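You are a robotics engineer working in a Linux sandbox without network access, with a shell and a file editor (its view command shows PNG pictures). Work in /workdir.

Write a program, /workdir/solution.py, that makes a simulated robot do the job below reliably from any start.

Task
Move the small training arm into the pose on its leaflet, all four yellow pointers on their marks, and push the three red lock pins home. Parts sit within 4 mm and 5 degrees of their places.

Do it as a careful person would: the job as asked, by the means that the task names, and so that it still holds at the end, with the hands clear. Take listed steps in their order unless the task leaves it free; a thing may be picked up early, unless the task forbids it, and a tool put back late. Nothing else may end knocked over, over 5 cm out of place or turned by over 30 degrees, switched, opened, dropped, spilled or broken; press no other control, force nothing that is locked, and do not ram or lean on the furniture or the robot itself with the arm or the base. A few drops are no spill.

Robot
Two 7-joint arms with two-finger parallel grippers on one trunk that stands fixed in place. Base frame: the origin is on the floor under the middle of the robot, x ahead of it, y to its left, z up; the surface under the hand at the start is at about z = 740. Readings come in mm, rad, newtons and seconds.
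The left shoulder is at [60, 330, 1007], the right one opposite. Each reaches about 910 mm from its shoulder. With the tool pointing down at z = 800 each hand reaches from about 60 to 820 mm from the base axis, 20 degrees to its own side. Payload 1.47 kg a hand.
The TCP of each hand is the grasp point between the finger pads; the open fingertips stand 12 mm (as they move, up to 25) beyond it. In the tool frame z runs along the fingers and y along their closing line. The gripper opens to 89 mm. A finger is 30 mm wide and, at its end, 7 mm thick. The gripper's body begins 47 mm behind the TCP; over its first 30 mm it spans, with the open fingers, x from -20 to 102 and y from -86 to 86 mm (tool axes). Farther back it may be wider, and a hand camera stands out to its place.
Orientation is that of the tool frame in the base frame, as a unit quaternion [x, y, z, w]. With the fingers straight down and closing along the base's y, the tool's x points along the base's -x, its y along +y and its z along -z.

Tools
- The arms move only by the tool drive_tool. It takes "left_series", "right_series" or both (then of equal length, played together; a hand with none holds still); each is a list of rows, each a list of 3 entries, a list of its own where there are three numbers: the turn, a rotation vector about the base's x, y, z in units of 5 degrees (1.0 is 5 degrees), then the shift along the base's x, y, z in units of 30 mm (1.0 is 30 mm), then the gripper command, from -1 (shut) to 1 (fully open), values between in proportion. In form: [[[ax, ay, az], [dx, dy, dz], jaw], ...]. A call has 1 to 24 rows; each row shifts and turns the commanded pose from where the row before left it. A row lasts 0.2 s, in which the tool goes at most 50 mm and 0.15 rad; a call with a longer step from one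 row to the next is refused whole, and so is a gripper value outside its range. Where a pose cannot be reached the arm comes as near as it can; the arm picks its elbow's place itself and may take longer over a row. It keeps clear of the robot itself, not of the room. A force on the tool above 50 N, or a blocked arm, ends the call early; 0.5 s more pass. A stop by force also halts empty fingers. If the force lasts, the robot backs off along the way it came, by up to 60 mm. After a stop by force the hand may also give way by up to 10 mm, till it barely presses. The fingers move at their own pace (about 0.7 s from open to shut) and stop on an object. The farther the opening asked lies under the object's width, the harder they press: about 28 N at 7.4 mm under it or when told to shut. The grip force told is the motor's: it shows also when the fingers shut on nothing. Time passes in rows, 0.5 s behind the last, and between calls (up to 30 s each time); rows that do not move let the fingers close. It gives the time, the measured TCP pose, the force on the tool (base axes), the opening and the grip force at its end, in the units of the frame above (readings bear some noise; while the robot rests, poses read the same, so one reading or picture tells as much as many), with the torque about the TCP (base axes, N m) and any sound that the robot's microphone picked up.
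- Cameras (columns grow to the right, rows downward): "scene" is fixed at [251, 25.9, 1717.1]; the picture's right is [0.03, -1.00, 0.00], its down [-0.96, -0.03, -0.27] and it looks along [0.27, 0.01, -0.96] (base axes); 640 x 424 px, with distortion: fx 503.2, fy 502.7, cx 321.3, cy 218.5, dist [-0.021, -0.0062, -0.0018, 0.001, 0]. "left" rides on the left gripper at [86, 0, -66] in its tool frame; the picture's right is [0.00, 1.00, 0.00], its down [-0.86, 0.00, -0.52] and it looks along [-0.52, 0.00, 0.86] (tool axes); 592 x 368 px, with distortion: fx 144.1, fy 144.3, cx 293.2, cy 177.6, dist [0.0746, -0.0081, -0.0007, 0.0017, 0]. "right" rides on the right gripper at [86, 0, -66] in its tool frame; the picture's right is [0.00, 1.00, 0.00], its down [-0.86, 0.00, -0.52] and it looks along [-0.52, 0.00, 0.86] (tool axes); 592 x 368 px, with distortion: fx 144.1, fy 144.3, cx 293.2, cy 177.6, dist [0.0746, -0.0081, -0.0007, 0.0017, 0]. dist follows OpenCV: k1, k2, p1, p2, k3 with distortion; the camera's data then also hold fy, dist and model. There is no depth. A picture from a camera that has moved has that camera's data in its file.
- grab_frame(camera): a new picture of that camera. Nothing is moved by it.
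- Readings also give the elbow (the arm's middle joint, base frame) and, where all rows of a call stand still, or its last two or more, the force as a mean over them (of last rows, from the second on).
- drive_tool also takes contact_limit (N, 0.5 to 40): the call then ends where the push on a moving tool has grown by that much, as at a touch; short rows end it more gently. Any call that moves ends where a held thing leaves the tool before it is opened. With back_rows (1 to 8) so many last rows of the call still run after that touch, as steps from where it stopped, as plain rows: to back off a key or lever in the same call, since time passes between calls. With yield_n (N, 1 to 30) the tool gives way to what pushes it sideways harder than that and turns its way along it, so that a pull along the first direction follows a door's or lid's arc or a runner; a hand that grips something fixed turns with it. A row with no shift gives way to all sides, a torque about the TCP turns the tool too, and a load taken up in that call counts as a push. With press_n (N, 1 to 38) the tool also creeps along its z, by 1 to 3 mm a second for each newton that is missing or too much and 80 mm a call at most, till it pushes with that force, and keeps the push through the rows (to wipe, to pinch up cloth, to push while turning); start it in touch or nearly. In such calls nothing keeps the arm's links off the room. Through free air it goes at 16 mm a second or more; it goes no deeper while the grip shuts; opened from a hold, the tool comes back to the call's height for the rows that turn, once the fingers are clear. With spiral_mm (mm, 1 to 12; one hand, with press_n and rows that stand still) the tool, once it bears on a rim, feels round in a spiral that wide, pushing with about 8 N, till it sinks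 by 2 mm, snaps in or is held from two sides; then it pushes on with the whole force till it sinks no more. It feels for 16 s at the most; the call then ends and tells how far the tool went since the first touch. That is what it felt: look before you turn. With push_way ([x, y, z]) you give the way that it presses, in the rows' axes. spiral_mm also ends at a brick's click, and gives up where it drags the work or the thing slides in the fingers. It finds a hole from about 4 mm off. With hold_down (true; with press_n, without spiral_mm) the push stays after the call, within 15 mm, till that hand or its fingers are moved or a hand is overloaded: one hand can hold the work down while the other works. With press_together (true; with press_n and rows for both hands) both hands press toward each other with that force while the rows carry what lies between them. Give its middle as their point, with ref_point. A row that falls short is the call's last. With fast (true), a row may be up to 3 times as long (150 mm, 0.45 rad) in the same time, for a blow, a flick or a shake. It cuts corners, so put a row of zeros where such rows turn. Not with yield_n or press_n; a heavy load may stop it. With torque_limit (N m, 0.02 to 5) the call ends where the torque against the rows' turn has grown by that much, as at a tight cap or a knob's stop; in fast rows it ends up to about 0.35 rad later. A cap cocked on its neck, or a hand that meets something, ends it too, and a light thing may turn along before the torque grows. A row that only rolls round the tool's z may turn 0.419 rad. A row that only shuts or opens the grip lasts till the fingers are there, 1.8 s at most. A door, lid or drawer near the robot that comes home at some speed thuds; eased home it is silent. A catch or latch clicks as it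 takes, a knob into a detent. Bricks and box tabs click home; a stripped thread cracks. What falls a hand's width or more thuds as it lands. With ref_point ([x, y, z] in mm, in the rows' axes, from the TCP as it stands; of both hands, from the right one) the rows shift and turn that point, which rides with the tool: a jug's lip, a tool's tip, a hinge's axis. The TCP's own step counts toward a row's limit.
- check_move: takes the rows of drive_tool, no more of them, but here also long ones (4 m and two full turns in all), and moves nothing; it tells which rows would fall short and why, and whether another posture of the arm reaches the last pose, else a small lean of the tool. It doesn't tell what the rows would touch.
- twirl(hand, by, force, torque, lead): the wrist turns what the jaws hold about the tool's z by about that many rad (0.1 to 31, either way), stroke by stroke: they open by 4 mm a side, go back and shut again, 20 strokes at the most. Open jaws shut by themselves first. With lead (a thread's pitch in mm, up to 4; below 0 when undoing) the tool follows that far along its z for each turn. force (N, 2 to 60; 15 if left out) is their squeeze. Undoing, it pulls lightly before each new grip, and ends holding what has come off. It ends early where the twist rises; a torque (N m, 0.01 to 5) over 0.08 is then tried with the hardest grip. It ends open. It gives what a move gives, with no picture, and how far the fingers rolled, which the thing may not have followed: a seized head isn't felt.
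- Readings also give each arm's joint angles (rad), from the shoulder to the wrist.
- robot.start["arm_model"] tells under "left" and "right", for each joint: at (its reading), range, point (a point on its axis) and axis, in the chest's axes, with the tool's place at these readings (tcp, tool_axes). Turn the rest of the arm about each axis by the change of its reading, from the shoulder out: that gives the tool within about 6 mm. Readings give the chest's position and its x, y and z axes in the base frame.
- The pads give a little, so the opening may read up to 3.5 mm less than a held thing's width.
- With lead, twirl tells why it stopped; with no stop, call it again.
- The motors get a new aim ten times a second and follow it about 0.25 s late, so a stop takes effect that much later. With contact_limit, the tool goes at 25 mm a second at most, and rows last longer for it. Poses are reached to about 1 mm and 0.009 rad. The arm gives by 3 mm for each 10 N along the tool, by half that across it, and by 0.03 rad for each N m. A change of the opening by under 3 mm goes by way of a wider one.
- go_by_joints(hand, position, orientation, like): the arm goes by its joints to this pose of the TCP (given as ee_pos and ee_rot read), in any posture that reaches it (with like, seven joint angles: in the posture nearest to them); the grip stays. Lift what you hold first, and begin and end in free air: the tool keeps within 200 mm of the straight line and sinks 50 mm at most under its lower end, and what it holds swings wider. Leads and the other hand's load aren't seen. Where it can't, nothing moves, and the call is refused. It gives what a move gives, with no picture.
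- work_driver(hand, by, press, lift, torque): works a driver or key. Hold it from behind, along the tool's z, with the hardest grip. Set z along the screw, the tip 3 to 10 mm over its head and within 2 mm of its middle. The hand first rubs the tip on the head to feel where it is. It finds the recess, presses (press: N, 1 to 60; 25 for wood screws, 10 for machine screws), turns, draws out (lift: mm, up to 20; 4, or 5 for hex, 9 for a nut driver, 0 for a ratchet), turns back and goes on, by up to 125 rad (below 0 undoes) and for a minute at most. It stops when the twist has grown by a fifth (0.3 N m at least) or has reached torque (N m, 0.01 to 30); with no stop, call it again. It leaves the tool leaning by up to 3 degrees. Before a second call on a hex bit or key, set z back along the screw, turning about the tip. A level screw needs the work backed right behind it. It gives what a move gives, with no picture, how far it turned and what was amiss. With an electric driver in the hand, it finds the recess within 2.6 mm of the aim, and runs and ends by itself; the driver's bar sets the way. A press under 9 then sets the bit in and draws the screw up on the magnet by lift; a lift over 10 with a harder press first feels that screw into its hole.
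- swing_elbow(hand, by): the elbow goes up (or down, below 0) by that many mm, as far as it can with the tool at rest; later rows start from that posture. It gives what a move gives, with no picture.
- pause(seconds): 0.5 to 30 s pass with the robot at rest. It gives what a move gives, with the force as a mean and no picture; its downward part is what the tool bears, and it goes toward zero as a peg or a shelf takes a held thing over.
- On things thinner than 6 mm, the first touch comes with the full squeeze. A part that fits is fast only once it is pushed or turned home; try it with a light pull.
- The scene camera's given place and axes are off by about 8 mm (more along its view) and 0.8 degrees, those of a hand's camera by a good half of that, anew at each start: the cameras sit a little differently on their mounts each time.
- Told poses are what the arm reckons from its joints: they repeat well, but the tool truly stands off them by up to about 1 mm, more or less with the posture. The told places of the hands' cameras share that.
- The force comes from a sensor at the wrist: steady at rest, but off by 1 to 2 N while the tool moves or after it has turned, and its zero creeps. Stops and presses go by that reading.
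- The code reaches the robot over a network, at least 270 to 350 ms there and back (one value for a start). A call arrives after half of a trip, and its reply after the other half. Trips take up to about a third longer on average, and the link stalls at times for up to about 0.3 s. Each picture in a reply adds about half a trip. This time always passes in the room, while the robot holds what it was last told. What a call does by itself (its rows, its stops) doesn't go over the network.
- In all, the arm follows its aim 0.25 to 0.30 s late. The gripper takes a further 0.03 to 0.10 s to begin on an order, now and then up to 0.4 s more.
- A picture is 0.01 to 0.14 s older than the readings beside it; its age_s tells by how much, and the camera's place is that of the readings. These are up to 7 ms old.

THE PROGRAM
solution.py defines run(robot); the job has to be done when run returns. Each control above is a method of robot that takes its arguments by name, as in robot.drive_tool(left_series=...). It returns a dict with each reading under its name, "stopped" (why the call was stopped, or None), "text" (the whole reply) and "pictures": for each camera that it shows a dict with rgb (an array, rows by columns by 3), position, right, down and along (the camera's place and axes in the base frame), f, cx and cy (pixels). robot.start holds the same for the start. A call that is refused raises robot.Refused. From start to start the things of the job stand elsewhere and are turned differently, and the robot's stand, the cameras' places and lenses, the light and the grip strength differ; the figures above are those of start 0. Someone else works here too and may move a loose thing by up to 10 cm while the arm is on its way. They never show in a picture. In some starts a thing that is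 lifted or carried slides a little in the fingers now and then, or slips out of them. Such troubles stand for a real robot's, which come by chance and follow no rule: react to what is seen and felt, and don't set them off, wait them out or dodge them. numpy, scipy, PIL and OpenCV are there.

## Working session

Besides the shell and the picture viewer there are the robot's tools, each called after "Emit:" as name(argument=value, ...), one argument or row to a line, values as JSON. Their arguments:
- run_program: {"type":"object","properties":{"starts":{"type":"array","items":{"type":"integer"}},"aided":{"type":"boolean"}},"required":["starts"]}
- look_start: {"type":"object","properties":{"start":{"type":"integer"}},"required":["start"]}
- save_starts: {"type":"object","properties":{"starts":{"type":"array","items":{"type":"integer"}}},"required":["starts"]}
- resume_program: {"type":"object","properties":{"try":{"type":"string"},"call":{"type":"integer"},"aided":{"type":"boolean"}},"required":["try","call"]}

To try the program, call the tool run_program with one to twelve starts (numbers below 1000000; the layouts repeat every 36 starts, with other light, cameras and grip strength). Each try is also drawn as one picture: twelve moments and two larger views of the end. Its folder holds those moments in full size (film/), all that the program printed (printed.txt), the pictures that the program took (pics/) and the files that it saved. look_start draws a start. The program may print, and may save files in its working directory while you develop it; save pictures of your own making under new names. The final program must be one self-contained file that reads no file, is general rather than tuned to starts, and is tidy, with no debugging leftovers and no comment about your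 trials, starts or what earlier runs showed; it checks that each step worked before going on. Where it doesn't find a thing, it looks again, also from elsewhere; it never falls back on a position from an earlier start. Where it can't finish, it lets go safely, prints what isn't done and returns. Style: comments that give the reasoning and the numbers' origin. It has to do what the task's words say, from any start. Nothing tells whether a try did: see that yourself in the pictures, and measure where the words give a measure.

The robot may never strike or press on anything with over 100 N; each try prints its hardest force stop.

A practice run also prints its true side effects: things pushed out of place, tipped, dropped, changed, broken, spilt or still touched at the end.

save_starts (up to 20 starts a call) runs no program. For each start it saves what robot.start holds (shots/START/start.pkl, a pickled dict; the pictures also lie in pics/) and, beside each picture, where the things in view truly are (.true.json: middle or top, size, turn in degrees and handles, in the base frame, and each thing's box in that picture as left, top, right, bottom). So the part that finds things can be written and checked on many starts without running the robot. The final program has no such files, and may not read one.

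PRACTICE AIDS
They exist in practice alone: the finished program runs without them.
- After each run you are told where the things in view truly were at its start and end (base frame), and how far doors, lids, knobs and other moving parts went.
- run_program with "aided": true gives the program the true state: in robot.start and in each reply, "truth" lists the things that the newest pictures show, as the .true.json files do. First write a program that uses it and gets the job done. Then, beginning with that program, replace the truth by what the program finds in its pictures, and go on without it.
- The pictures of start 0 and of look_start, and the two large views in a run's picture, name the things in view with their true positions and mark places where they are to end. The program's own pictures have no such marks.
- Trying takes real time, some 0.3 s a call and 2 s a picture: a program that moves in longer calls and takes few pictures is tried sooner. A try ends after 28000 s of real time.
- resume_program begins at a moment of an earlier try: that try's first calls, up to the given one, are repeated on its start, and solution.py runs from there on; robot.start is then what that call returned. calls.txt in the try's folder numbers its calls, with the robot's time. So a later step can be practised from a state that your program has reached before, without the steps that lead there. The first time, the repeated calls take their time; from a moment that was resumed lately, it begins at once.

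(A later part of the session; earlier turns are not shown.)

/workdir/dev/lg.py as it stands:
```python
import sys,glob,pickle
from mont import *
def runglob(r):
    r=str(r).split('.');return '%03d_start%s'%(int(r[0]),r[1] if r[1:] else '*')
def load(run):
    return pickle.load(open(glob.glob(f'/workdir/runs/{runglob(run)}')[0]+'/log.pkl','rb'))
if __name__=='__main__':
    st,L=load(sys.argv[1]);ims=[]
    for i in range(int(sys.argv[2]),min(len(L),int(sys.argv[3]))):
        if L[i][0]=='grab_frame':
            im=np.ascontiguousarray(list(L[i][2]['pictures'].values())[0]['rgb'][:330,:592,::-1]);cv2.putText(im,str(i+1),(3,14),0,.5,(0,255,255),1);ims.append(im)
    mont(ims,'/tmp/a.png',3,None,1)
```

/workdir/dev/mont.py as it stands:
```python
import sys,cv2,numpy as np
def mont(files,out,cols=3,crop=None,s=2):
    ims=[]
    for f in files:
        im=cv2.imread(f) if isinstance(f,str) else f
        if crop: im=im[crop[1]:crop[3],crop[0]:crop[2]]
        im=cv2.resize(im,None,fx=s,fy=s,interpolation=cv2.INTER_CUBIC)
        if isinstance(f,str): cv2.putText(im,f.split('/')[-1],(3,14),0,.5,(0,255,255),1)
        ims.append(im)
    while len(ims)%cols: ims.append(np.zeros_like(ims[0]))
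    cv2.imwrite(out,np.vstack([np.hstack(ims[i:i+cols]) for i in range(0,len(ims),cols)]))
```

```bash
cd /workdir && cat src/c_vision.py src/c2_find.py
```

```text
# ---------------------------------------------------------------- pictures

OUT_OF_SIGHT = -1000.0


def fingertip(opening):
    """How far the fingertips stand beyond the TCP: they swing back as they open. Felt on the table."""
    return np.interp(opening, [30, 55, 89], [25.0, 22.0, 12.0])


def gripper_solids(tool, opening):
    """What a hand camera sees of its gripper: pads, their ribs, knuckles, levers and the body."""
    solids = [Solid(tool, (-28, 28), (-50, 50), (-62, -46))]
    for side in (0, 180):
        finger = tool @ turn(z=side) @ shift(0, opening / 2, fingertip(opening))
        solids += [Solid(finger, (-14.7, 14.7), (0, 8), (-44, -1), look=DARK),
                   Solid(finger, (-10, 10), (5, 15), (-44, -14)),
                   Solid(finger, (-15, 15), (-0.5, 20), (-65, -42)),
                   Solid(finger, (-10, 10), (20, 50), (-70, -58))]
    return solids


def camera_pose(picture):
    return pose_from(picture["position"], picture["along"], np.array(picture["right"]))


class View:
    """One picture with its camera, which may ride on a hand."""

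    def __init__(self, picture, hand=None):
        self.rgb = picture["rgb"].astype(np.float32)
        self.told = self.pose = camera_pose(picture)
        self.focus = np.array([picture["f"], picture.get("fy", picture["f"])])
        self.middle = np.array([picture["cx"], picture["cy"]])
        self.bend = np.array(picture.get("dist", np.zeros(5)), float)
        self.gripper = []
        if hand:
            self.rgb *= hand.gains
            self.side, self.tool = hand.side, self.told @ np.linalg.inv(hand.camera)
            self.gripper = gripper_solids(self.tool, hand.width())

    def mount(self, error):
        """Corrects the camera's told pose by a shift and a turn in its own axes."""
        self.pose = self.told @ shift(*error[:3]) @ turn(*error[3:])
        return self

    def with_fingers(self):
        """The same view, in which what lies at the fingers counts too."""
        view = copy.copy(self)
        view.gripper = []
        return view

    def pixels(self, points):
        """Where the points show; far outside the picture for those out of the lens's field."""
        x, y, depth = np.moveaxis(local(self.pose, points), -1, 0)
        x, y = x / np.maximum(depth, 1e-3), y / np.maximum(depth, 1e-3)
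        k1, k2, p1, p2 = self.bend[:4]
        r2 = x * x + y * y
        gain = 1 + k1 * r2 + k2 * r2 * r2
        bent = np.stack([x * gain + 2 * p1 * x * y + p2 * (r2 + 2 * x * x),
                         y * gain + 2 * p2 * x * y + p1 * (r2 + 2 * y * y)], -1)
        # Beyond the picture's corners the distortion's formula folds back inward.
        return np.where(r2[..., None] < 5, bent * self.focus + self.middle, OUT_OF_SIGHT)

    def on_level(self, pixel, height):
        """The point at this height that a pixel shows."""
        ray = cv2.undistortPoints(((pixel - self.middle) / self.focus)[None], np.eye(3), self.bend)
        eye, ray = self.pose[:3, 3], self.pose[:3, :3] @ [*ray.ravel(), 1]
        return eye + ray * (height - eye[2]) / min(ray[2], -1e-3)

    def colours(self, pixels):
        where = np.moveaxis(pixels[..., ::-1], -1, 0)
        return np.stack([ndimage.map_coordinates(self.rgb[..., i], where, order=1, mode="nearest")
                         for i in range(3)], -1)

    def silhouette(self, solids):
        """The pixels that these solids cover."""
        covered = np.zeros(self.rgb.shape[:2], np.uint8)
        for solid in solids:
            corners = self.pixels(solid.hull())
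            corners = np.int32(16 * corners[corners[:, 0] > OUT_OF_SIGHT])
            if len(corners):
                cv2.fillConvexPoly(covered, cv2.convexHull(corners), 1, shift=4)
        return covered > 0

    def shows(self, pixels):
        """Which pixels lie in the picture and well clear of the camera's own gripper."""
        free = cv2.erode(np.uint8(~self.silhouette(self.gripper)), np.ones((7, 7))) > 0
        return ndimage.map_coordinates(free, np.moveaxis(pixels[..., ::-1], -1, 0), order=0)

    def hidden(self, points, solids):
        """Which points have a solid in their line of sight, tried at growing steps."""
        steps = 0.6 + np.arange(30) ** 1.55
        sight = points[:, None] + steps[:, None] * unit(self.pose[:3, 3] - points)[:, None]
        return distance_to(solids, sight).min(1) < -0.1

    def edges(self, pixels, across, looks, reach):
        """How many pixels along `across` the steepest fall of each look lies, and how steep it is."""
        steps = np.arange(-np.ceil(reach.max(initial=1)) - 1, np.ceil(reach.max(initial=1)) + 1.1, 0.5)
        along = across[:, ::-1] * [1, -1]
        lines = pixels[:, None] + steps[:, None] * across[:, None]
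        colours = sum(self.colours(lines + aside * along[:, None]) for aside in (-0.8, 0, 0.8)) / 3
        fall = -2 * ndimage.gaussian_filter1d(np.sum(colours * looks[:, None], 2), 1.2, order=1)
        # Of two like edges the nearer one is taken.
        peaks = (fall[:, 1:-1] >= fall[:, :-2]) & (fall[:, 1:-1] >= fall[:, 2:])
        worth = peaks * fall[:, 1:-1] * np.maximum(0, 1 - (steps[1:-1] / (reach[:, None] + 0.5)) ** 2)
        best = worth.argmax(1)
        before, top, after = (fall[np.arange(len(best)), best + i] for i in range(3))
        summit = 0.25 * (after - before) / np.maximum(2 * top - before - after, 1e-6)
        return steps[best + 1] + np.clip(summit, -0.25, 0.25), np.where(worth.max(1) > 0, top, 0)


class Trace:
    """The points of the solids' outlines that a view shows, each with the nearest edge."""

    def __init__(self, view, solids, hiders, reach):
        rows = [(i, *point) for i, solid in enumerate(solids) if solid.look is not None
                for point in solid.outline(view.pose[:3, 3])]
        columns = [np.array(column) for column in zip(*rows)]
        self.owner, self.spots, self.normals, _ = columns
        points = self.points(solids)
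        seen = view.shows(view.pixels(points))
        seen[seen] = ~view.hidden(points[seen], [*solids, *hiders])
        self.owner, self.spots, self.normals, course = (column[seen] for column in columns)
        self.view, self.pixels = view, view.pixels(points[seen])
        ahead, outward = (view.pixels(self.points(solids, 0.1 * way)) - self.pixels
                          for way in (course, self.normals))
        across = unit(ahead)[:, ::-1] * [1, -1]
        self.across = across * np.sign(np.sum(across * outward, 1, keepdims=True))
        self.reach = np.clip(reach * view.focus[0] / local(view.pose, points[seen])[:, 2], 1.5, 25)
        looks = np.array([solids[i].look for i in self.owner]).reshape(-1, 3)
        self.offset, steepness = view.edges(self.pixels, self.across, looks, self.reach)
        # Falls under 2 grey levels a pixel are the camera's grain; from 6 on an edge is plain.
        self.trust = np.clip((steepness - 2) / 4, 0, 1)

    def points(self, solids, beyond=0.0):
        poses, halves, radii = (np.array(values)[self.owner] for values in
                                zip(*[(s.pose, s.half, [s.radius]) for s in solids]))
        inside = self.spots * halves + radii * self.normals + beyond
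        return (poses[:, :3, :3] @ inside[..., None])[..., 0] + poses[:, :3, 3]

    def moved(self, solids):
        """By how many pixels the outlines move outward with the solids in these other places."""
        return np.sum((self.view.pixels(self.points(solids)) - self.pixels) * self.across, 1)


class Fit:
    """The numbers at which a model's outlines lie best on the edges in the views.

    model(numbers) gives the solids and may correct the views' cameras. doubt is the covariance of
    the guess, and edges are first sought `reach` mm to each side.
    """

    EDGE_ERROR = 1.2                # pixels; generous, since neighbouring points err alike

    def __init__(self, views, model, guess, doubt, reach, hiders=()):
        numbers, prior = np.array(guess, float), np.linalg.inv(doubt)
        for span in np.geomspace(reach, 2, int(2 + 2 * np.log(reach))):
            solids = model(numbers)
            traces = [Trace(view, solids, hiders, span) for view in views]
            offset, trust, width, self.owner = (
                np.concatenate([getattr(trace, name) for trace in traces])
                for name in ("offset", "trust", "reach", "owner"))
            slopes = np.empty((len(offset), len(numbers)))
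            for i, nudge in enumerate(0.01 * np.eye(len(numbers))):
                solids = model(numbers + nudge)
                slopes[:, i] = np.concatenate([trace.moved(solids) for trace in traces]) / 0.01
            left = offset
            # Weights that fall off ever faster drop the edges that belong to something else.
            for share in (1.0, 0.6, 0.4, 0.25, 0.25):
                weighted = slopes.T * trust / (1 + (left / (share * width)) ** 2) ** 1.5 / self.EDGE_ERROR ** 2
                self.doubt = np.linalg.inv(prior + weighted @ slopes)
                change = self.doubt @ (weighted @ offset + prior @ (guess - numbers))
                left = offset - slopes @ change
            numbers = numbers + change
        model(numbers)
        self.numbers = numbers
        self.on_edge = (trust > 0.3) & (np.abs(left) < 0.5 * width)

    def share(self, *solids):
        """Which part of the outline in sight lies on edges, of these solids or of all."""
        counted = np.isin(self.owner, solids) | (not solids)
        return self.on_edge[counted].sum() / max(counted.sum(), 10)


# ---------------------------------------------------------------- finding things

def tint(colours, mix):
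    """A mix of red, green and blue as a share of the brightness, so that shade hardly matters."""
    return colours @ np.asarray(mix, np.float32) / (colours.sum(-1) + 30)


# Each of these tells, from 0 to 1, how well colours match a material.

def yellow(colours):
    return np.clip(np.minimum(tint(colours, WARM), tint(colours, (0, 1, -1))) / 0.25, 0, 1)


def green(colours):
    return np.clip(np.minimum(tint(colours, (-1, 1, 0)), tint(colours, (0, 1, -1))) / 0.15, 0, 1)


def orange(colours):
    return np.clip(np.minimum(tint(colours, (1, -1, 0)), 3 * tint(colours, (0, 1, -1))) / 0.2, 0, 1)


def black(colours):
    return np.clip((100 - colours.max(-1)) / 60, 0, 1)


def mat(colours):
    blue = np.minimum(tint(colours, (-1, 0, 1)), 3 * tint(colours, (0, -1, 1)))
    return np.clip((blue - 0.025) / 0.03, 0, 1)     # the mat has 0.085, grey things have 0


def paper(colours):
    return (1 - mat(colours)) * np.clip((colours.min(-1) - 70) / 40, 0, 1)


def is_red(colours):
    return (tint(colours, (1, -1, 0)) > 0.15) & (tint(colours, (1, -3, 2)) > 0.12)


def summed(views, points, measure):
    """The sum, over the views that show each point, of a measure of its colour."""
    total = 0.0
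    for view in views:
        pixels = view.pixels(points)
        total = total + view.shows(pixels) * measure(view.colours(pixels))
    return total


def grid(*axes):
    return np.array(list(itertools.product(*axes)), float)


def ring(count):
    return np.array([heading(360 * i / count) for i in range(count)])


def balance_colours(views):
    """Takes a camera's cast out of its views, by the bare mat before the robot. Gives the gains."""
    spots = grid(range(380, 600, 10), range(-300, 150, 10), [TABLE])
    seen = [view.colours(view.pixels(spots))[view.shows(view.pixels(spots))] for view in views]
    gains = MAT_COLOUR / np.median(np.vstack(seen), axis=0)
    for view in views:
        view.rgb *= gains
    return gains


def find_mount(views):
    """How a hand camera truly sits, from where it sees its own black fingers. Gives a Fit."""
    fingers, view = views[0].gripper, views[0].with_fingers()
    # What stays dark while the hand moves is the gripper.
    view.rgb = np.max([each.rgb for each in views], axis=0)

    def model(error):
        view.mount(error)
        return fingers

    trace = Trace(view, model(np.zeros(6)), [], 1)

    def contrast(error):
        pixels = view.pixels(trace.points(model(error)))
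        inner, outer = (view.colours(pixels + aside * trace.across) @ LIGHT for aside in (-2.5, 2.5))
        return np.sum(np.minimum(outer, 100) - np.minimum(inner, 100))

    shifts = range(-12, 13, 2)
    guess = max(grid(shifts, shifts, range(-12, 13, 4), [0], [0], [0]), key=contrast)
    # The task gives half a degree for the mount's turn; its shift is left to the picture.
    return Fit([view], model, guess, np.diag([5, 5, 5, 0.5, 0.5, 0.5]) ** 2, 3)


def dial_places(views):
    """Where the dial may stand, the likeliest first: circles with a rim all round and no mat inside."""
    middles = grid(range(400, 900, 6), range(-550, 350, 6), [TABLE + 46])
    score = 0.0
    for view in views:
        inner, outer = (view.pixels(middles[:, None] + radius * ring(24)) for radius in (92, 109))
        colours, shown = view.colours(inner), view.shows(inner)
        rim = view.shows(outer) * np.clip((colours - view.colours(outer)) @ GREY / 20, -1, 1)
        score = score + np.sum(shown * (rim - mat(colours)), 1)
    for _ in range(12):
        best = middles[score.argmax()]
        yield best[:2]
        score[np.linalg.norm(middles - best, axis=1) < 10] = -np.inf


def find_angles(views, stand):
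    """Rough joint angles: those that put the coloured parts on their colours."""
    def score(frames, link, spots, measure):
        points = np.array([place(frame[link], spots) for frame in frames])
        return summed(views, points, measure).mean(-1)

    tried = [np.arange(low, high + 1, 4) for low, high in JOINT_RANGES]
    frames = [link_frames(stand, [angle, 0, 0, 0]) for angle in tried[0]]
    first = tried[0][score(frames, TURNTABLE, grid((60, 70, 80), (-8, 0, 8), [57]), yellow).argmax()]
    pairs = grid(tried[1], tried[2])
    frames = [link_frames(stand, [first, *pair, 0]) for pair in pairs]
    claws = [place(turn(z=angle), grid((32, 42, 60), (-5, 5), (-8, 8))) for angle in tried[3]]
    links = (score(frames, FOREARM, 29 * ring(8), black) + score(frames, CLAW, 19 * ring(8), black)
             + score(frames, FOREARM, grid((45, 55, 65), [9], (-6, 6)), green))
    total = links[:, None] + score(frames, CLAW, claws, orange)
    pair, last = np.unravel_index(total.argmax(), total.shape)
    return np.array([first, *pairs[pair], tried[3][last]])


def best_white(views, frames, inside, outside):
    """The frame in which the spots inside are white while their partners outside are mat."""
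    inner, outer = (np.array([place(frame, spots) for frame in frames]) for spots in (inside, outside))
    return frames[(summed(views, inner, paper) * summed(views, outer, mat)).sum(1).argmax()]


def find_leaflet(views, stand):
    """The leaflet with the space behind it: first the line of its foot, then its left end."""
    along = range(-100, 120, 10)
    feet = [shift(stand[0] + back, stand[1] + 200, TABLE) @ turn(z=yaw)
            for back, yaw in grid(range(30, 240, 3), range(-24, 25, 2))]
    foot = best_white(views, feet, grid((4, 50), along, [0]), grid((-4, -12), along, [0]))
    ends = [foot @ shift(y=y) @ turn(y=LEAFLET_LEAN) for y in range(0, 330, 4)]
    heights = range(0, 50, 5)
    end = best_white(views, ends, grid([0], (-4, -30), heights), grid([0], (4, 10), heights))
    return Solid(end, (0, 400), (-LEAFLET_WIDTH, 10), (-100, LEAFLET_HEIGHT))


def find_rack(views, stand):
    """The pins' empty rack, a white bar that is screwed to the bench left of the training arm."""
    tops = [shift(stand[0] + x, stand[1] + y, TABLE + RACK_HEIGHT)
            for x, y in grid(range(-200, 20, 3), range(180, 420, 4))]
    rim = np.vstack([grid((-1, 1), evenly(10), [0]), grid(evenly(3), (-1, 1), [0])])
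    # Its front is white too, so the mat is sought farther off on that side.
    top = best_white(views, tops, rim * [10, 61, 0], rim * [28, 86, 0] - [9, 0, 0])
    return Solid(top, (-14, 14), (-66, 66), (-RACK_HEIGHT, 0))


def find_fixtures(views, stand):
    """What stands round the training arm. The bench's fixed fittings count as keep-out spaces."""
    bench = shift(stand[0], stand[1], TABLE)
    boards = bench @ shift(150) @ turn(y=20)
    return [find_leaflet(views, stand), find_rack(views, stand),
            Solid(bench, (70, 400), (-600, -165), (0, 75)),         # the motor trainer
            Solid(boards, (0, 300), (-700, -140), (0, 400)),        # its board
            Solid(boards, (0, 300), (550, 1500), (0, 400)),         # the kits' boards
            Solid(bench, (320, 900), (-700, 1500), (0, 2000)),      # the room's back wall
            Solid(bench, (-1500, 900), (-1200, -635), (0, 2000))]   # its side wall


def red_patches(view):
    """The pixels of each patch in the pins' red. The claw's orange has more green than blue."""
    labels, count = ndimage.label(is_red(cv2.GaussianBlur(view.rgb, (0, 0), 0.6)))
    sizes = np.bincount(labels.ravel())
    return [labels == label for label in range(1, count + 1) if sizes[label] >= 8]


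def overlap(a, b):
    return np.count_nonzero(a & b) / max(np.count_nonzero(a | b), 1)


def lying_pin(middle, yaw):
    """The frame of a pin whose head has this middle."""
    return shift(*middle) @ turn(z=yaw) @ shift(HEAD_LENGTH / 2)


def loose_heads(view, arm):
    """The middles of what may be pins' heads on the table or the dial, each with its red patch."""
    seated = ndimage.binary_dilation(view.silhouette(arm.pins()), iterations=4)
    heads = []
    for patch in red_patches(view):
        pixel = np.array(ndimage.center_of_mass(patch)[::-1])
        for radius, height in SURFACES:
            middle = view.on_level(pixel, TABLE + height + HEAD_RADIUS)
            if np.linalg.norm(middle[:2] - arm.stand[:2]) < radius:
                break
        size = patch.sum() / max(view.silhouette([pin_head(lying_pin(middle, 0))]).sum(), 1)
        # The motor trainer's leads, one of them red, begin 220 mm right of the training arm.
        if 0.2 < size < 2.2 and middle[1] > arm.stand[1] - 220 and not (patch & seated).any():
            heads.append((middle, patch))
    return heads


def on_bench(view, middle):
    """Whether a head lies on the dial or amid mat, unlike a print or a part on the next table."""
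    around = view.pixels(middle + 35 * ring(16))
    around = around[view.shows(around)]
    return middle[2] > TABLE + DIAL_HEIGHT or mat(view.colours(around)).sum() > 0.35 * len(around)


def shank_ridge(view, pin):
    """How plainly this pin's shank shows: as a thin line, lighter and less blue than both sides."""
    points = place(pin, grid(range(4, 18), (-5.5, 0, 5.5), [0])).reshape(-1, 3, 3)
    pixels = view.pixels(points)
    seen = view.shows(pixels[:, 1]) & ~view.hidden(points[:, 1] - 4 * pin[:3, 0], [pin_head(pin)])
    colours = view.colours(pixels[seen])
    # Green against blue is blind to the red that the head bleeds into its surroundings.
    steel = 600 * tint(colours, (0, 1, -1)) + 40 * np.log(colours.sum(-1) + 30)
    return (steel[:, 1:2] - steel[:, ::2]).min(1).sum() / max(seen.sum(), 4)


def study_pin(view, arm, near):
    """The frame of the pin that lies near a point, or None, and whether its shank was seen."""
    heads = [head for head in loose_heads(view, arm) if np.linalg.norm(head[0] - near) < 35]
    if not heads:
        return None, False
    middle, patch = min(heads, key=lambda head: np.linalg.norm(head[0] - near))

    def model(numbers):
        return [pin_head(lying_pin([*numbers[:2], middle[2]], numbers[2]))]

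    def likeness(numbers):
        return overlap(view.silhouette(model(numbers)), patch)

    guess = max(grid(middle[:1], middle[1:2], range(0, 180, 6)), key=likeness)
    x, y, yaw = Fit([view], model, guess, np.diag([3, 3, 8]) ** 2, 4, arm.solids()).numbers
    if likeness([x, y, yaw]) < 0.6:
        return None, False
    middle = x, y, middle[2]
    ridge, turned = max((shank_ridge(view, lying_pin(middle, yaw + by)), by)
                        for end in (0, 180) for by in range(end - 8, end + 9, 2))
    plain = ridge > 8               # a shank scores about 25, the mat behind the head under 4
    return lying_pin(middle, yaw + plain * turned), plain


def seated_depth(views, seat):
    """How deep a pin sits in a bush: 0 when home, less when it stands out, None with no pin."""
    def model(numbers):
        return [pin_head(seat @ shift(*numbers))]

    def redness(numbers):
        covered = [view.rgb[view.silhouette(model(numbers)) & ~view.silhouette(view.gripper)]
                   for view in views]
        return sum(is_red(colours).sum() for colours in covered) / max(sum(map(len, covered)), 1)

    guess = max(grid(range(-18, 3, 2), [0], [0]), key=redness)
    if redness(guess) < 0.35:
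        return None
    return Fit(views, model, guess, np.diag([3, 0.3, 0.3]) ** 2, 3).numbers[0]


class TrainingArm:
    """Where the training arm stands and how it is bent, kept up to date from the right camera.

    The camera's mount is fitted along with it, so every view from a new side betters both.
    """

    ON_EDGES = 0.5      # a right fit has two thirds of its outline on edges, a wrong one a third

    def __init__(self, views, mount):
        self.depths = {}            # of the pins that are in their bushes, by the joint's name
        self.doubt = block_diag(np.diag([8, 8, 1, 5, 6, 8, 10, 20]) ** 2, mount.doubt)
        for middle in dial_places(views):
            stand = [*middle, 0, 0]
            angles = find_angles([view.mount(mount.numbers) for view in views], stand)
            self.stand, self.angles, self.mount = np.array(stand), angles, mount.numbers
            if self.refine(views, reach=14):
                return
        raise Trouble("the training arm is not in sight")

    def refine(self, views, reach=4, hiders=()):
        """Takes in new views. Gives False, and changes nothing, if they do not show the arm so."""
        def model(numbers):
            for view in views:
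                view.mount(numbers[8:])
            return arm_solids(numbers[:4], numbers[4:8])

        # Told poses are off by some tenths of a mm, each posture its own way, and any joint may
        # have given a little since the last look.
        doubt = self.doubt + np.diag([0.4, 0.4, 0.4, 0.03, 0.5, 0.7, 0.7, 1.5] + [0.01] * 6) ** 2
        fit = Fit(views, model, np.r_[self.stand, self.angles, self.mount], doubt, reach,
                  [*self.pins(), *hiders])
        if fit.share() < self.ON_EDGES:
            return False
        self.stand, self.angles, self.mount = np.split(fit.numbers, [4, 8])
        self.doubt = fit.doubt
        return True

    def turned(self, joint, angle):
        """Notes that a joint was turned to about this angle."""
        self.angles[joint] = angle
        self.doubt[4 + joint, 4 + joint] += 3.0 ** 2

    def frame(self, link, joint=0, angle=None):
        """A link's frame, as it is or as it would be with one joint at another angle."""
        angles = self.angles.copy()
        if angle is not None:
            angles[joint] = angle
        return link_frames(self.stand, angles)[link]

    def seat(self, name):
        link, seat = SEATS[name]
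        return self.frame(link) @ seat

    def pins(self):
        return [pin_head(self.seat(name) @ shift(depth)) for name, depth in self.depths.items()]

    def solids(self, before_link=CLAW + 1):
        links = [part[0] for part in ARM_PARTS.values()]
        return [solid for solid, link in zip(arm_solids(self.stand, self.angles), links)
                if link < before_link] + self.pins()
```

```bash
cd /workdir && cat dev/wrap.py dev/hack.py dev/ed.py dev/rp.py dev/sm.py; ls dev; ls
```

```text
# ======== development wrapper ========
import pickle, time, traceback
np.set_printoptions(precision=1, suppress=True, linewidth=200)
_LOG, _T = [], [0]
def note(*a):
    with open('notes.txt', 'a') as f: print('%5.0f' % _T[0], len(_LOG), *[round(float(x), 2) if isinstance(x, (float, np.floating)) else x for x in a], file=f)
class _Spy:
    def __init__(s, r): s.r = r; s.start = r.start; s.Refused = r.Refused
    def __getattr__(s, n):
        def call(**k):
            try: x = getattr(s.r, n)(**k)
            except s.Refused as e: note('REFUSED', n, e); raise
            _LOG.append((n, k, x)); _T[0] = x.get('time_s', _T[0])
            if x['stopped'] and 'changed by as much' not in x['stopped']: note('STOP', x['stopped'][:150])
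            if 'heard' in x['text']: note([l for l in x['text'].split('\n') if 'heard' in l])
            return x
        return call
def _trace(cls, name, show):
    f = getattr(cls, name)
    def g(s, *a, **k):
        try: r = f(s, *a, **k)
        except Trouble as e: note(name, 'TROUBLE', e); raise
        note(name, *show(s, r, *a)); return r
    setattr(cls, name, g)
def _pin(p): return [] if p is None else [p[:3, 3], np.degrees(np.arctan2(p[1, 0], p[0, 0]))]
def _truth():
    n = {t['name']: t.get('now') for t in _LOG[-1][2].get('truth', [])}
    return [n.get(k) for k in ['training arm turntable', 'blue upper arm', 'green forearm', 'orange claw']] if n else ''
def _held(view, grip):
    P = [local(view.tool @ np.linalg.inv(grip), t['centre']) + [4, 0, 0] for t in _LOG[-1][2].get('truth', []) if t['name'] == 'lock pin']
    return sorted(P, key=np.linalg.norm)[:1]
def _where(j, name): return local(j.arm.seat(name), (j.right.pose() @ np.linalg.inv(INSERTING_GRIP if j.right.hold is None else j.right.hold))[:3, 3])
_share = Fit.share
def _sh(s, *a): _sh.last = _share(s, *a); return _sh.last
Fit.share = _sh
_trace(TrainingArm, 'refine', lambda s, r, v, *a: (len(v), r, _sh.last, s.stand, s.angles, s.mount, _truth()))
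_trace(Job, 'turn_joint', lambda s, r, *a: a)
_trace(Job, 'find_pin', lambda s, r, *a: _pin(r))
_trace(Job, 'pick', lambda s, r, h, p, g: (h.side, len(g), r))
_trace(Job, 'lay_down', lambda s, r, *a: _pin(r))
_trace(Job, 'insert', lambda s, r, n, *a: (n, r))
_trace(Job, 'measure', lambda s, r: ({k: round(float(v), 1) for k, v in s.arm.depths.items()},))
_trace(Job, 'step', lambda s, r: ())
_run = run
def run(robot):
    t = time.process_time()
    try: _run(_Spy(robot))
    finally:
        note('cpu', time.process_time() - t); pickle.dump((robot.start, _LOG), open('log.pkl', 'wb'))

def _run(robot):
    j = Job(robot); j.survey(); r, l = j.right, j.left
    j.reach(l, [[shift(480, 330, 1080) @ tool_turn(-100, 10, roll)] for roll in (180, 90, -90, 0)])
    for pose in (shift(520, -120, 950) @ tool_turn(20, 30, 90), shift(600, -50, 1100) @ tool_turn(20, 10, 130), shift(450, -50, 850) @ tool_turn(20, 90, 130), shift(600, -150, 1080) @ tool_turn(-30, 30, 130)):
        if j.reach(r, [[pose @ turn(z=a)] for a in (0, 90, -90)]) is not None:
            l.look(); robot.grab_frame(camera='scene')
def sub(f,a,b):
    f='/workdir/'+f;s=open(f).read(); assert s.count(a)==1,(f,a,s.count(a)); open(f,'w').write(s.replace(a,b))
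def between(f,a,b,new):
    "replace from the start of a up to (not including) b"
    f='/workdir/'+f;s=open(f).read(); assert s.count(a)==1,(f,a,s.count(a)); i=s.index(a); j=s.index(b,i+1) if b else len(s); open(f,'w').write(s[:i]+new+s[j:])
import sys,pickle,time,glob
exec(''.join(open('/workdir/src/'+f).read() for f in ['a_geom.py','b_model.py','c_vision.py','c2_find.py','d_robot.py','e_job.py']))
from lg import load,mont,runglob
np.set_printoptions(precision=2,suppress=True,linewidth=200)
def note(*a): print(*a)
class R:
    def __init__(s,st): s.start=st
def views(run):
    "index (as in notes) -> View, mounted roughly"
    st,L=load(run);rd=dict(st);H={c:Hand(R(st),c,rd) for c in('left','right')};V={}
    for c in H: H[c].gains=balance_colours([View(st['pictures'][c],H[c])])
    for i,(n,k,x) in enumerate(L):
        if n=='grab_frame':
            c=k['camera'];V[i+1]=View(x['pictures'][c],H.get(c));V[i+1].truth=x.get('truth');V[i+1].w=H[c].width()
        else: rd.update(x)
    import re
    rows=[l for l in open(glob.glob(f'/workdir/runs/{runglob(run)}')[0]+'/notes.txt') if ' refine ' in l and 'True' in l]
    arm=TrainingArm.__new__(TrainingArm);arm.depths={}
    if rows: arm.stand,arm.angles,arm.mount=[np.array(g.split(),float) for g in re.findall(r'\[([^\]]*)\]',rows[-1])[:3]]
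    else: arm.mount=find_mount([v for v in V.values() if v.side=='right'][:1]).numbers
    lm=find_mount([v for v in V.values() if v.side=='left'][:1]).numbers
    for v in V.values(): v.mount(arm.mount if v.side=='right' else lm)
    return V,arm
def job_at(run,idx):
    "an offline Job in the state after call idx"
    import sim,re
    st,L=load(run);V,arm=views(run);r=sim.Fake.__new__(sim.Fake);r.start=st;r.st=dict(st)
    for n,k,x in L[:idx]:
        if n!='grab_frame': r.st.update(x)
    r.l={h:Limb(st,h) for h in('left','right')};r.aim={h:r.l[h].forward(np.array([r.st[h+'_joint angles']]))[0][0] for h in r.l}
    J=Job(r);J.right.readings.update(r.st);J.arm=arm
    rows=[l for l in open(glob.glob(f'/workdir/runs/{runglob(run)}')[0]+'/notes.txt') if re.match(r" *\d+ \d+ ",l) and int(l.split()[1])<=idx]
    arm.stand,arm.angles,arm.mount=[np.array(g.split(),float) for g in re.findall(r'\[([^\]]*)\]',[l for l in rows if ' refine ' in l][-1])[:3]]
    arm.depths=eval(([l for l in rows if ' measure {' in l] or ['measure {}'])[-1].split('measure')[1])
    for h in(J.left,J.right):
        h.aim=r.aim[h.side];J.rest_postures[h.side]=np.array([x for n,k,x in L[:list(V)[1]] if n!='grab_frame'][-1][h.side+'_joint angles'])
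    J.fixtures=find_fixtures(list(V.values())[:3],arm.stand)
    return J,V
import sys,glob,re,numpy as np
for n in range(int(sys.argv[1]),int(sys.argv[-1])+1):
  for d in glob.glob(f'/workdir/runs/{n:03d}_*'):
    try: L=open(d+'/notes.txt').read().split('\n')
    except FileNotFoundError: print(d[14:],open(d+'/printed.txt').read());continue
    def g(k): return [l.split(k,1)[1].strip() for l in L if re.match(r' *\d+ \d+ '+k,l)]
    sq=lambda s:re.sub(r'\s+',' ',s).replace('[ ','[').replace(' ]',']')
    R=g('refine');sh=[float(r.split()[2]) for r in R]
    print('==',d[14:],L[-2],'| share min',min(sh,default=0),'fails',sum('False' in r for r in R),'| snaps',sum('snap' in l and 'heard' in l for l in L))
    if R: print('  last',sq(R[-1]),g('measure')[-1:])
    print('  in',sq(' '.join(g('in ')))); print('  pushed',sq(' '.join(g('pushed'))))
    print('  touch',*g('touch'),'| plain',''.join(c.split()[-1][0] for c in g('close')),'| grips',*[''.join(x.split()[0][0]+x.split()[1][:2]+'/'+x.split()[2][:-2]) for x in g('grip')])
    print('  held',sq(' '.join(g('held'))))
    for l in dict.fromkeys(L):
        if re.search('HACK|TROUBLE|STOP|REFUSED|spiral|push_home|heard: (?!snap)',l) and 'step TROUBLE' not in l: print('  !',l[:200])
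ba0.py
c0.npy
cam.py
e1.py
e2.py
e3.py
e4.py
e5.py
e6.py
e7.py
e8.py
ed.py
geo.npy
geo.py
hack.py
ikfit.py
kin.py
lg.py
mont.py
o1.py
o2.py
push.py
qq.py
rp.py
sim.py
sm.py
t1.py
t10.py
t11.py
t12.py
t13.py
t14.py
t15.py
t16.py
t17.py
t18.py
t19.py
t2.py
t20.py
t21.py
t22.py
t23.py
t24.py
t25.py
t26.py
t27.py
t28.py
t29.py
t3.py
t4.py
t5.py
t6.py
t7.py
t8.py
t9.py
tr.py
v.py
wrap.py
xlib.py
__pycache__
build.sh
dev
pics
runs
shots
solution.py
src
start0
tab.py
```

```bash
cd /workdir/dev && cat lg.py sim.py qq.py tr.py t28.py t29.py; ls ../runs | tail -40
```

```text
import sys,glob,pickle
from mont import *
def runglob(r):
    r=str(r).split('.');return '%03d_start%s'%(int(r[0]),r[1] if r[1:] else '*')
def load(run):
    return pickle.load(open(glob.glob(f'/workdir/runs/{runglob(run)}')[0]+'/log.pkl','rb'))
if __name__=='__main__':
    st,L=load(sys.argv[1]);ims=[]
    for i in range(int(sys.argv[2]),min(len(L),int(sys.argv[3]))):
        if L[i][0]=='grab_frame':
            im=np.ascontiguousarray(list(L[i][2]['pictures'].values())[0]['rgb'][:330,:592,::-1]);cv2.putText(im,str(i+1),(3,14),0,.5,(0,255,255),1);ims.append(im)
    mont(ims,'/tmp/a.png',3,None,1)
import sys,pickle,time
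exec(''.join(open('/workdir/src/'+f).read() for f in ['a_geom.py','b_model.py','c_vision.py','c2_find.py','d_robot.py','e_job.py']))
np.set_printoptions(precision=2,suppress=True,linewidth=200)
class Fake:
    def __init__(s,n):
        s.start=pickle.load(open(f'/workdir/shots/{n}/start.pkl','rb'));s.st=dict(s.start)
        s.l={h:Limb(s.start,h) for h in('left','right')}
        s.aim={h:s.l[h].forward(np.array([s.start[h+'_joint angles']]))[0][0] for h in s.l}
    def drive_tool(s,**kw):
        for h in s.l:
            q=np.array([s.st[h+'_joint angles']])
            for r in kw.get(h+'_series',[]):
                assert np.linalg.norm(r[0])*5<8.59 and np.linalg.norm(r[1])*30<50
                a=s.aim[h];b=turn(*np.array(r[0])*5)@a;b[:3,3]=a[:3,3]+np.array(r[1])*30;s.aim[h]=b
                q,m=s.l[h].toward(q,b[None],3)
            P=s.l[h].forward(q)[0][0]
            s.st.update({h+'_joint angles':q[0],h+'_ee_pos':P[:3,3],h+'_ee_rot':Rotation.from_matrix(P[:3,:3]).as_quat()})
        return dict(s.st,stopped=None)
TB=Solid(np.eye(4),(-500,2000),(-2000,2000),(0,TABLE))
def hold(stand,ang,link,side,lean,back=0):
    F=link_frames(stand,ang)[link]
    return F@shift({3:57.5,4:56,5:42}[link],0,-5)@turn(y=lean)@turn(z=0 if side>0 else 180)@shift(z=-12-back)
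from rp import *
st,L=load(sys.argv[1])
for i in range(int(sys.argv[2])-1,int(sys.argv[3])):
    n,k,x=L[i]
    if n=='grab_frame': continue
    s='left' if 'left_series' in k else k.get('hand','right')
    print(i+1,s[0],len(k.get(s+'_series',[])),np.array(x[s+'_ee_pos']).round(),np.array(x[s+'_joint angles']),np.array(x[s+'_elbow']).round(),[l[:230] for l in x['text'].split('\n') if not l.startswith(('left_','right_','time','chest','truth','heard')) and l.strip()][:2])
print(Limb(st,'right').low,Limb(st,'right').high)
"calls from..to with the nearest true pin in the tool frame"
from rp import *
st,L=load(sys.argv[1]);rd=dict(st)
for i,(n,k,x) in enumerate(L):
    if n!='grab_frame': rd.update(x)
    if not int(sys.argv[2])<=i+1<=int(sys.argv[3]): continue
    side=k.get('camera') or k.get('hand') or ('left' if 'left_series' in k else 'right')
    T=shift(*rd[side+'_ee_pos']);T[:3,:3]=Rotation.from_quat(rd[side+'_ee_rot']).as_matrix()
    P=[t for t in x.get('truth',[]) if t['name']=='lock pin'] if n=='grab_frame' else []
    p=min(P,key=lambda t:np.linalg.norm(t['centre']-T[:3,3]),default=None)
    print(i+1,n[:5],side[0],len(k.get(side+'_series',[])),{a[:4]:b for a,b in k.items() if a in('contact_limit','press_n')} or '',T[:3,3],'w',rd[side+'_gripper_width'],rd[side+'_finger_force'],np.array(rd[side+'_ft_force']),(x['stopped'] or '')[:50],*([p['centre'],p['yaw'],p['tilt'],local(T,p['centre'])] if p else []))
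from rp import *
C=[]
for d in sorted(glob.glob('/workdir/runs/0*/log.pkl')):
    if int(d[14:17])<17: continue
    st,L=pickle.load(open(d,'rb'));rd=dict(st);LB={s:Limb(st,s) for s in('left','right')}
    for i,(n,k,x) in enumerate(L):
        if n=='grab_frame': continue
        for s in LB:
            rows=k.get(s+'_series',[])
            if len(rows)>=5 and len(k)==1 and not x['stopped']:
                q=np.array(rd[s+'_joint angles']);q1=np.array(x[s+'_joint angles'])
                if np.abs(q-q1).max()<.4: continue
                a=LB[s].forward(q[None])[0][0];P=[a]
                for r in rows: b=turn(*np.array(r[0])*5)@a;b[:3,3]=a[:3,3]+np.array(r[1])*30;a=b;P.append(b)
                C.append((d[14:25],i+1,s,LB[s].__dict__,q,np.array(P),q1,x['time_s']-rd['time_s']))
        rd.update(x)
pickle.dump(C,open('/tmp/ways.pkl','wb'));print(len(C))
from rp import *
C=pickle.load(open('/tmp/ways.pkl','rb'));E=[]
for name,i,s,ld,q0,P,q1,dt in C:
    l=Limb.__new__(Limb);l.__dict__=ld;q=q0[None];Q=[q0];sv=[]
    for b in P[1:]:
        q,m=l.toward(q,b[None],2);Q.append(q[0]);po,pt,ax=l.forward(q);sv.append(np.linalg.svd(np.hstack([np.cross(ax[0],po[0,:3,3]-pt[0])/300,ax[0]]))[1][-1])
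    Q=np.array(Q);m0,_=l.balls(q,30);m1,_=l.balls(q1[None],30)
    E.append((np.abs(q[0]-q1).max(),np.linalg.norm(m0-m1,axis=2)[0,-9:-3].max(),np.abs(np.diff(Q,axis=0)).max(1).sum(),np.abs(np.diff(Q,axis=0)).max(),min(sv),l.slack(Q).min(),len(P)-1))
E=np.array(E);print(np.percentile(E[:,:3],[50,90,97,99,100],axis=0))
for k in np.argsort(-E[:,0])[:22]: print(C[k][0],C[k][1],C[k][2][0],E[k],C[k][6])
for a,b in zip((0,.02,.04,.06,.08,.12,.16),(.02,.04,.06,.08,.12,.16,1)):
    m=(E[:,4]>=a)&(E[:,4]<b);print('sv',a,m.sum(),(E[m,0]>.25).sum(),np.percentile(E[m,1],[90,100]))
for a,b in zip((0,.15,.2,.25,.3,.35),(.15,.2,.25,.3,.35,1)):
    m=(E[:,3]>=a)&(E[:,3]<b);print('step',a,m.sum(),(E[m,0]>.25).sum(),np.percentile(E[m,1],[90,100]))
print('highest',np.percentile([c[5][:,2,3].max() for c in C],[50,90,99,100]),'nearest',np.percentile([c[5][:,0,3].min() for c in C],[0,1,10]))
005_start0
006_start8
007_start8
008_start0
009_start0
010_start0
011_start0
012_start0
013_start0
014_start0
015_start0
016_start1
016_start4
016_start5
016_start8
017_start11
017_start19
017_start20
017_start21
017_start4
017_start7
018_start2
018_start20
018_start3
018_start6
018_start7
018_start9
019_start12
019_start13
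019_start22
020_start13
020_start18
021_start10
021_start14
021_start15
021_start16
021_start17
021_start22
021_start23
022_start8
```

```bash
cd /workdir/dev && export OMP_NUM_THREADS=1 && python - <<'E'
import pickle,glob,re,collections
from lg import load
C=collections.Counter();ex={}
for d in sorted(glob.glob('/workdir/runs/0[12]*')):
    try: st,L=pickle.load(open(d+'/log.pkl','rb'))
    except Exception as e: continue
    for i,(n,k,x) in enumerate(L):
        for l in x['text'].split('\n'):
            if re.match(r'(time_s|left_|right_|chest)',l): continue
            key=re.sub(r'[-\d.]+','#',l)[:160]
            C[(n,key)]+=1; ex[(n,key)]=(d[14:],i+1,l[:400], x['stopped'], [k for k in x if not re.match('left_|right_|chest',k)])
for k,c in C.most_common(): print(c,k[0],ex[k][:3], '| stopped:',str(ex[k][3])[:40])
E
```

```text
4398 drive_tool ('022_start8', 17, "right joints allow a turn about the tool's z of: [5.236, -0.873]") | stopped: None
2095 grab_frame ('022_start8', 19, 'taken') | stopped: None
348 drive_tool ('022_start8', 7, "left joints allow a turn about the tool's z of: [3.84, -2.269]") | stopped: None
254 drive_tool ('021_start23', 198, "stopped in row 9 (right hand): the force on the tool changed by as much as was asked; the commanded pose now lies on the row's line, as far along as the tool got") | stopped: stopped in row 9 (right hand): the force
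74 drive_tool ('021_start23', 198, 'heard: snap') | stopped: stopped in row 9 (right hand): the force
30 drive_tool ('021_start17', 53, "stopped in row 10 (left hand): the force on the tool changed by as much as was asked; the commanded pose now lies on the row's line, as far along as the tool got") | stopped: stopped in row 10 (left hand): the force
14 drive_tool ('021_start22', 120, 'stopped in row 13 (right hand): the held thing left the tool; the commanded pose is now the measured one') | stopped: stopped in row 13 (right hand): the held
11 drive_tool ('021_start15', 61, 'the right forearm leant on something, up to 22 N') | stopped: None
7 drive_tool ('021_start23', 196, 'the right tool went since the first touch: [15.3, -2.7, 4.3]') | stopped: stopped in row 2 (right hand): it sank a
7 drive_tool ('021_start23', 196, 'stopped in row 2 (right hand): it sank and bears again, or is held from two sides; the commanded pose is now the measured one') | stopped: stopped in row 2 (right hand): it sank a
3 drive_tool ('019_start12', 231, 'heard: thud') | stopped: stopped in row 13 (right hand): the held
3 drive_tool ('021_start17', 129, 'right hand out of reach, approached as far as the arm can: row 10 (row 10: joint 6 at its end (1 is at the shoulder); short by 8.0 mm and 0.122 rad)') | stopped: None
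1 drive_tool ('019_start12', 207, 'heard: thud, thud') | stopped: None
1 drive_tool ('019_start22', 228, 'heard: thud, thud, thud') | stopped: None
```

```bash
cd /workdir/dev && export OMP_NUM_THREADS=1 && python - <<'E'
import pickle,glob,re,collections
for d in sorted(glob.glob('/workdir/runs/0[12]*')):
    try: st,L=pickle.load(open(d+'/log.pkl','rb'))
    except Exception as e: continue
    for i,(n,k,x) in enumerate(L):
        for l in x['text'].split('\n'):
            if 'leant' in l or 'out of reach' in l or 'thud' in l: print(d[14:],i+1,l[:250],[k for k in x if not re.match('left_|right_|chest',k)])
E
python qq.py 21.17 122 140; python qq.py 21.15 45 64
```

```text
017_start11 135 heard: thud ['stopped', 'text', 'time_s', "right joints allow a turn about the tool's z of", 'heard', 'truth', 'pictures']
018_start20 147 heard: thud ['stopped', 'text', 'time_s', "right joints allow a turn about the tool's z of", 'heard', 'stopped in row 15 (right hand)', 'truth', 'pictures']
019_start12 207 heard: thud, thud ['stopped', 'text', 'time_s', "right joints allow a turn about the tool's z of", 'heard', 'truth', 'pictures']
019_start12 231 heard: thud ['stopped', 'text', 'time_s', "right joints allow a turn about the tool's z of", 'heard', 'stopped in row 13 (right hand)', 'truth', 'pictures']
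019_start22 228 heard: thud, thud, thud ['stopped', 'text', 'time_s', "right joints allow a turn about the tool's z of", 'heard', 'truth', 'pictures']
021_start15 22 the right forearm leant on something, up to 22 N ['stopped', 'text', 'time_s', "right joints allow a turn about the tool's z of", 'the right forearm leant on something, up to 22 N', 'truth', 'pictures']
021_start15 23 the right forearm leant on something, up to 22 N ['stopped', 'text', 'time_s', "right joints allow a turn about the tool's z of", 'the right forearm leant on something, up to 22 N', 'truth', 'pictures']
021_start15 24 the right forearm leant on something, up to 22 N ['stopped', 'text', 'time_s', "right joints allow a turn about the tool's z of", 'the right forearm leant on something, up to 22 N', 'truth', 'pictures']
021_start15 40 the right forearm leant on something, up to 15 N ['stopped', 'text', 'time_s', "right joints allow a turn about the tool's z of", 'the right forearm leant on something, up to 15 N', 'truth', 'pictures']
021_start15 41 the right forearm leant on something, up to 16 N ['stopped', 'text', 'time_s', "right joints allow a turn about the tool's z of", 'the right forearm leant on something, up to 16 N', 'truth', 'pictures']
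021_start15 42 the right forearm leant on something, up to 16 N ['stopped', 'text', 'time_s', "right joints allow a turn about the tool's z of", 'the right forearm leant on something, up to 16 N', 'truth', 'pictures']
021_start15 56 the right forearm leant on something, up to 6 N ['stopped', 'text', 'time_s', "right joints allow a turn about the tool's z of", 'the right forearm leant on something, up to 6 N', 'truth', 'pictures']
021_start15 58 the right forearm leant on something, up to 16 N ['stopped', 'text', 'time_s', "right joints allow a turn about the tool's z of", 'the right forearm leant on something, up to 16 N', 'truth', 'pictures']
021_start15 59 the right forearm leant on something, up to 24 N ['stopped', 'text', 'time_s', "right joints allow a turn about the tool's z of", 'the right forearm leant on something, up to 24 N', 'truth', 'pictures']
021_start15 60 the right forearm leant on something, up to 23 N ['stopped', 'text', 'time_s', "right joints allow a turn about the tool's z of", 'the right forearm leant on something, up to 23 N', 'truth', 'pictures']
021_start15 61 the right forearm leant on something, up to 22 N ['stopped', 'text', 'time_s', "right joints allow a turn about the tool's z of", 'the right forearm leant on something, up to 22 N', 'truth', 'pictures']
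021_start17 124 right hand out of reach, approached as far as the arm can: row 24 (row 24: joint 7 at its end (1 is at the shoulder); short by 1.0 mm and 0.052 rad) ['stopped', 'text', 'time_s', 'right hand out of reach, approached as far as the arm can', "right joints allow a turn about the tool's z of", 'truth', 'pictures']
021_start17 125 right hand out of reach, approached as far as the arm can: row 1 (row 1: joint 7 at its end (1 is at the shoulder); short by 7.0 mm and 0.122 rad) ['stopped', 'text', 'time_s', 'right hand out of reach, approached as far as the arm can', "right joints allow a turn about the tool's z of", 'truth', 'pictures']
021_start17 129 right hand out of reach, approached as far as the arm can: row 10 (row 10: joint 6 at its end (1 is at the shoulder); short by 8.0 mm and 0.122 rad) ['stopped', 'text', 'time_s', 'right hand out of reach, approached as far as the arm can', "right joints allow a turn about the tool's z of", 'truth', 'pictures']
122 r 3 [ 584.   14. 1060.] [ 0.85  0.18 -0.03  1.92  1.7  -0.34  0.77] [ 129. -253. 1286.] ["right joints allow a turn about the tool's z of: [3.491, -3.84]"]
124 r 24 [ 466.  153. 1055.] [ 0.24  1.13  1.81  1.17  1.61 -1.36 -3.06] [ 300. -219. 1143.] ['right hand out of reach, approached as far as the arm can: row 24 (row 24: joint 7 at its end (1 is at the shoulder); short by 1.0 mm and 0.052 rad)', "right joints allow a turn about the tool's z of: [6.109, 0.0]"]
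125 r 9 [ 467.  152. 1054.] [ 0.23  1.13  1.81  1.18  1.61 -1.35 -3.06] [ 301. -220. 1143.] ['right hand out of reach, approached as far as the arm can: row 1 (row 1: joint 7 at its end (1 is at the shoulder); short by 7.0 mm and 0.122 rad)', "right joints allow a turn about the tool's z of: [6.109, 0.0]"]
126 r 24 [ 586.   11. 1482.] [ 0.3   1.02  1.43  0.92 -0.44 -1.18 -0.26] [ 286. -206. 1155.] ["right joints allow a turn about the tool's z of: [4.014, -3.316]"]
127 r 24 [ 586. -159.  890.] [-0.6   0.45  0.71  2.5  -0.52 -0.61  0.24] [ 214. -394. 1254.] ["right joints allow a turn about the tool's z of: [5.236, -4.887]"]
128 r 15 [543. -97. 890.] [-0.01  0.66  1.01  1.98  1.59 -1.07  0.14] [ 262. -288. 1221.] ["right joints allow a turn about the tool's z of: [2.967, -3.142]"]
129 r 15 [541. -27. 921.] [ 0.75  1.26  0.51  0.39  2.02 -1.68  0.37] [ 257. -112. 1052.] ['right hand out of reach, approached as far as the arm can: row 10 (row 10: joint 6 at its end (1 is at the shoulder); short by 8.0 mm and 0.122 rad)', "right joints allow a turn about the tool's z of: [2.618, -3.491]"]
46 r 14 [ 531. -166.  985.] [ 0.04 -0.24  0.32  2.48  1.81  0.28  2.1 ] [  38. -314. 1303.] ["right joints allow a turn about the tool's z of: [0.873, -5.236]"]
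48 r 3 [502. -98. 915.] [ 0.04 -0.08  0.39  2.51  2.31  0.46  1.48] [  85. -309. 1303.] ["right joints allow a turn about the tool's z of: [1.571, -4.538]"]
50 r 24 [ 395.   92. 1015.] [ 0.24 -0.01  0.76  2.02 -0.41  0.86  1.84] [  86. -286. 1300.] ["right joints allow a turn about the tool's z of: [1.222, -4.887]"]
52 r 17 [593. 168. 858.] [ 0.47  1.03  0.63  0.96 -0.66  1.15 -0.11] [ 290. -180. 1121.] ["right joints allow a turn about the tool's z of: [3.316, -2.967]"]
54 r 4 [628. 196. 838.] [ 0.22  1.16  0.84  1.1  -0.56  0.72 -0.49] [ 327. -230. 1093.] ["right joints allow a turn about the tool's z of: [4.014, -2.793]"]
56 r 2 [633. 219. 797.] [ 0.33  1.28  0.79  0.94 -0.57  0.7  -0.5 ] [ 324. -201. 1056.] ["right joints allow a turn about the tool's z of: [4.014, -2.618]", 'the right forearm leant on something, up to 6 N']
58 r 1 [632. 217. 784.] [ 0.32  1.3   0.8   0.94 -0.57  0.69 -0.52] [ 325. -202. 1050.] ["right joints allow a turn about the tool's z of: [4.014, -2.618]", 'the right forearm leant on something, up to 16 N']
59 r 10 [636. 218. 778.] [ 0.32  1.33  0.82  0.92 -0.62  0.68 -0.51] [ 326. -202. 1041.] ["right joints allow a turn about the tool's z of: [4.014, -2.618]", 'the right forearm leant on something, up to 24 N']
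60 r 1 [636. 218. 778.] [ 0.32  1.33  0.82  0.92 -0.62  0.68 -0.51] [ 326. -202. 1041.] ["right joints allow a turn about the tool's z of: [4.014, -2.618]", 'the right forearm leant on something, up to 23 N']
61 r 6 [628. 196. 838.] [ 0.21  1.16  0.85  1.11 -0.58  0.72 -0.48] [ 328. -232. 1092.] ["right joints allow a turn about the tool's z of: [4.014, -2.793]", 'the right forearm leant on something, up to 22 N']
62 r 24 [ 518. -126.  928.] [-0.45 -0.13  0.89  2.45  0.63  0.32  1.5 ] [  72. -291. 1302.] ["right joints allow a turn about the tool's z of: [1.92, -4.712]"]
63 r 1 [ 542. -134.  896.] [-0.5   0.06  0.9   2.43  0.36  0.17  1.71] [ 124. -318. 1297.] ["right joints allow a turn about the tool's z of: [1.396, -5.934]"]
[-3.05 -2.02 -3.05 -0.05 -3.05 -1.66 -3.05] [3.05 2.06 3.05 3.16 3.05 3.11 3.05]Traceback (most recent call last):
  File "/workdir/dev/qq.py", line 4, in <module>
    n,k,x=L[i]
          ~^^^
IndexError: list index out of range
```

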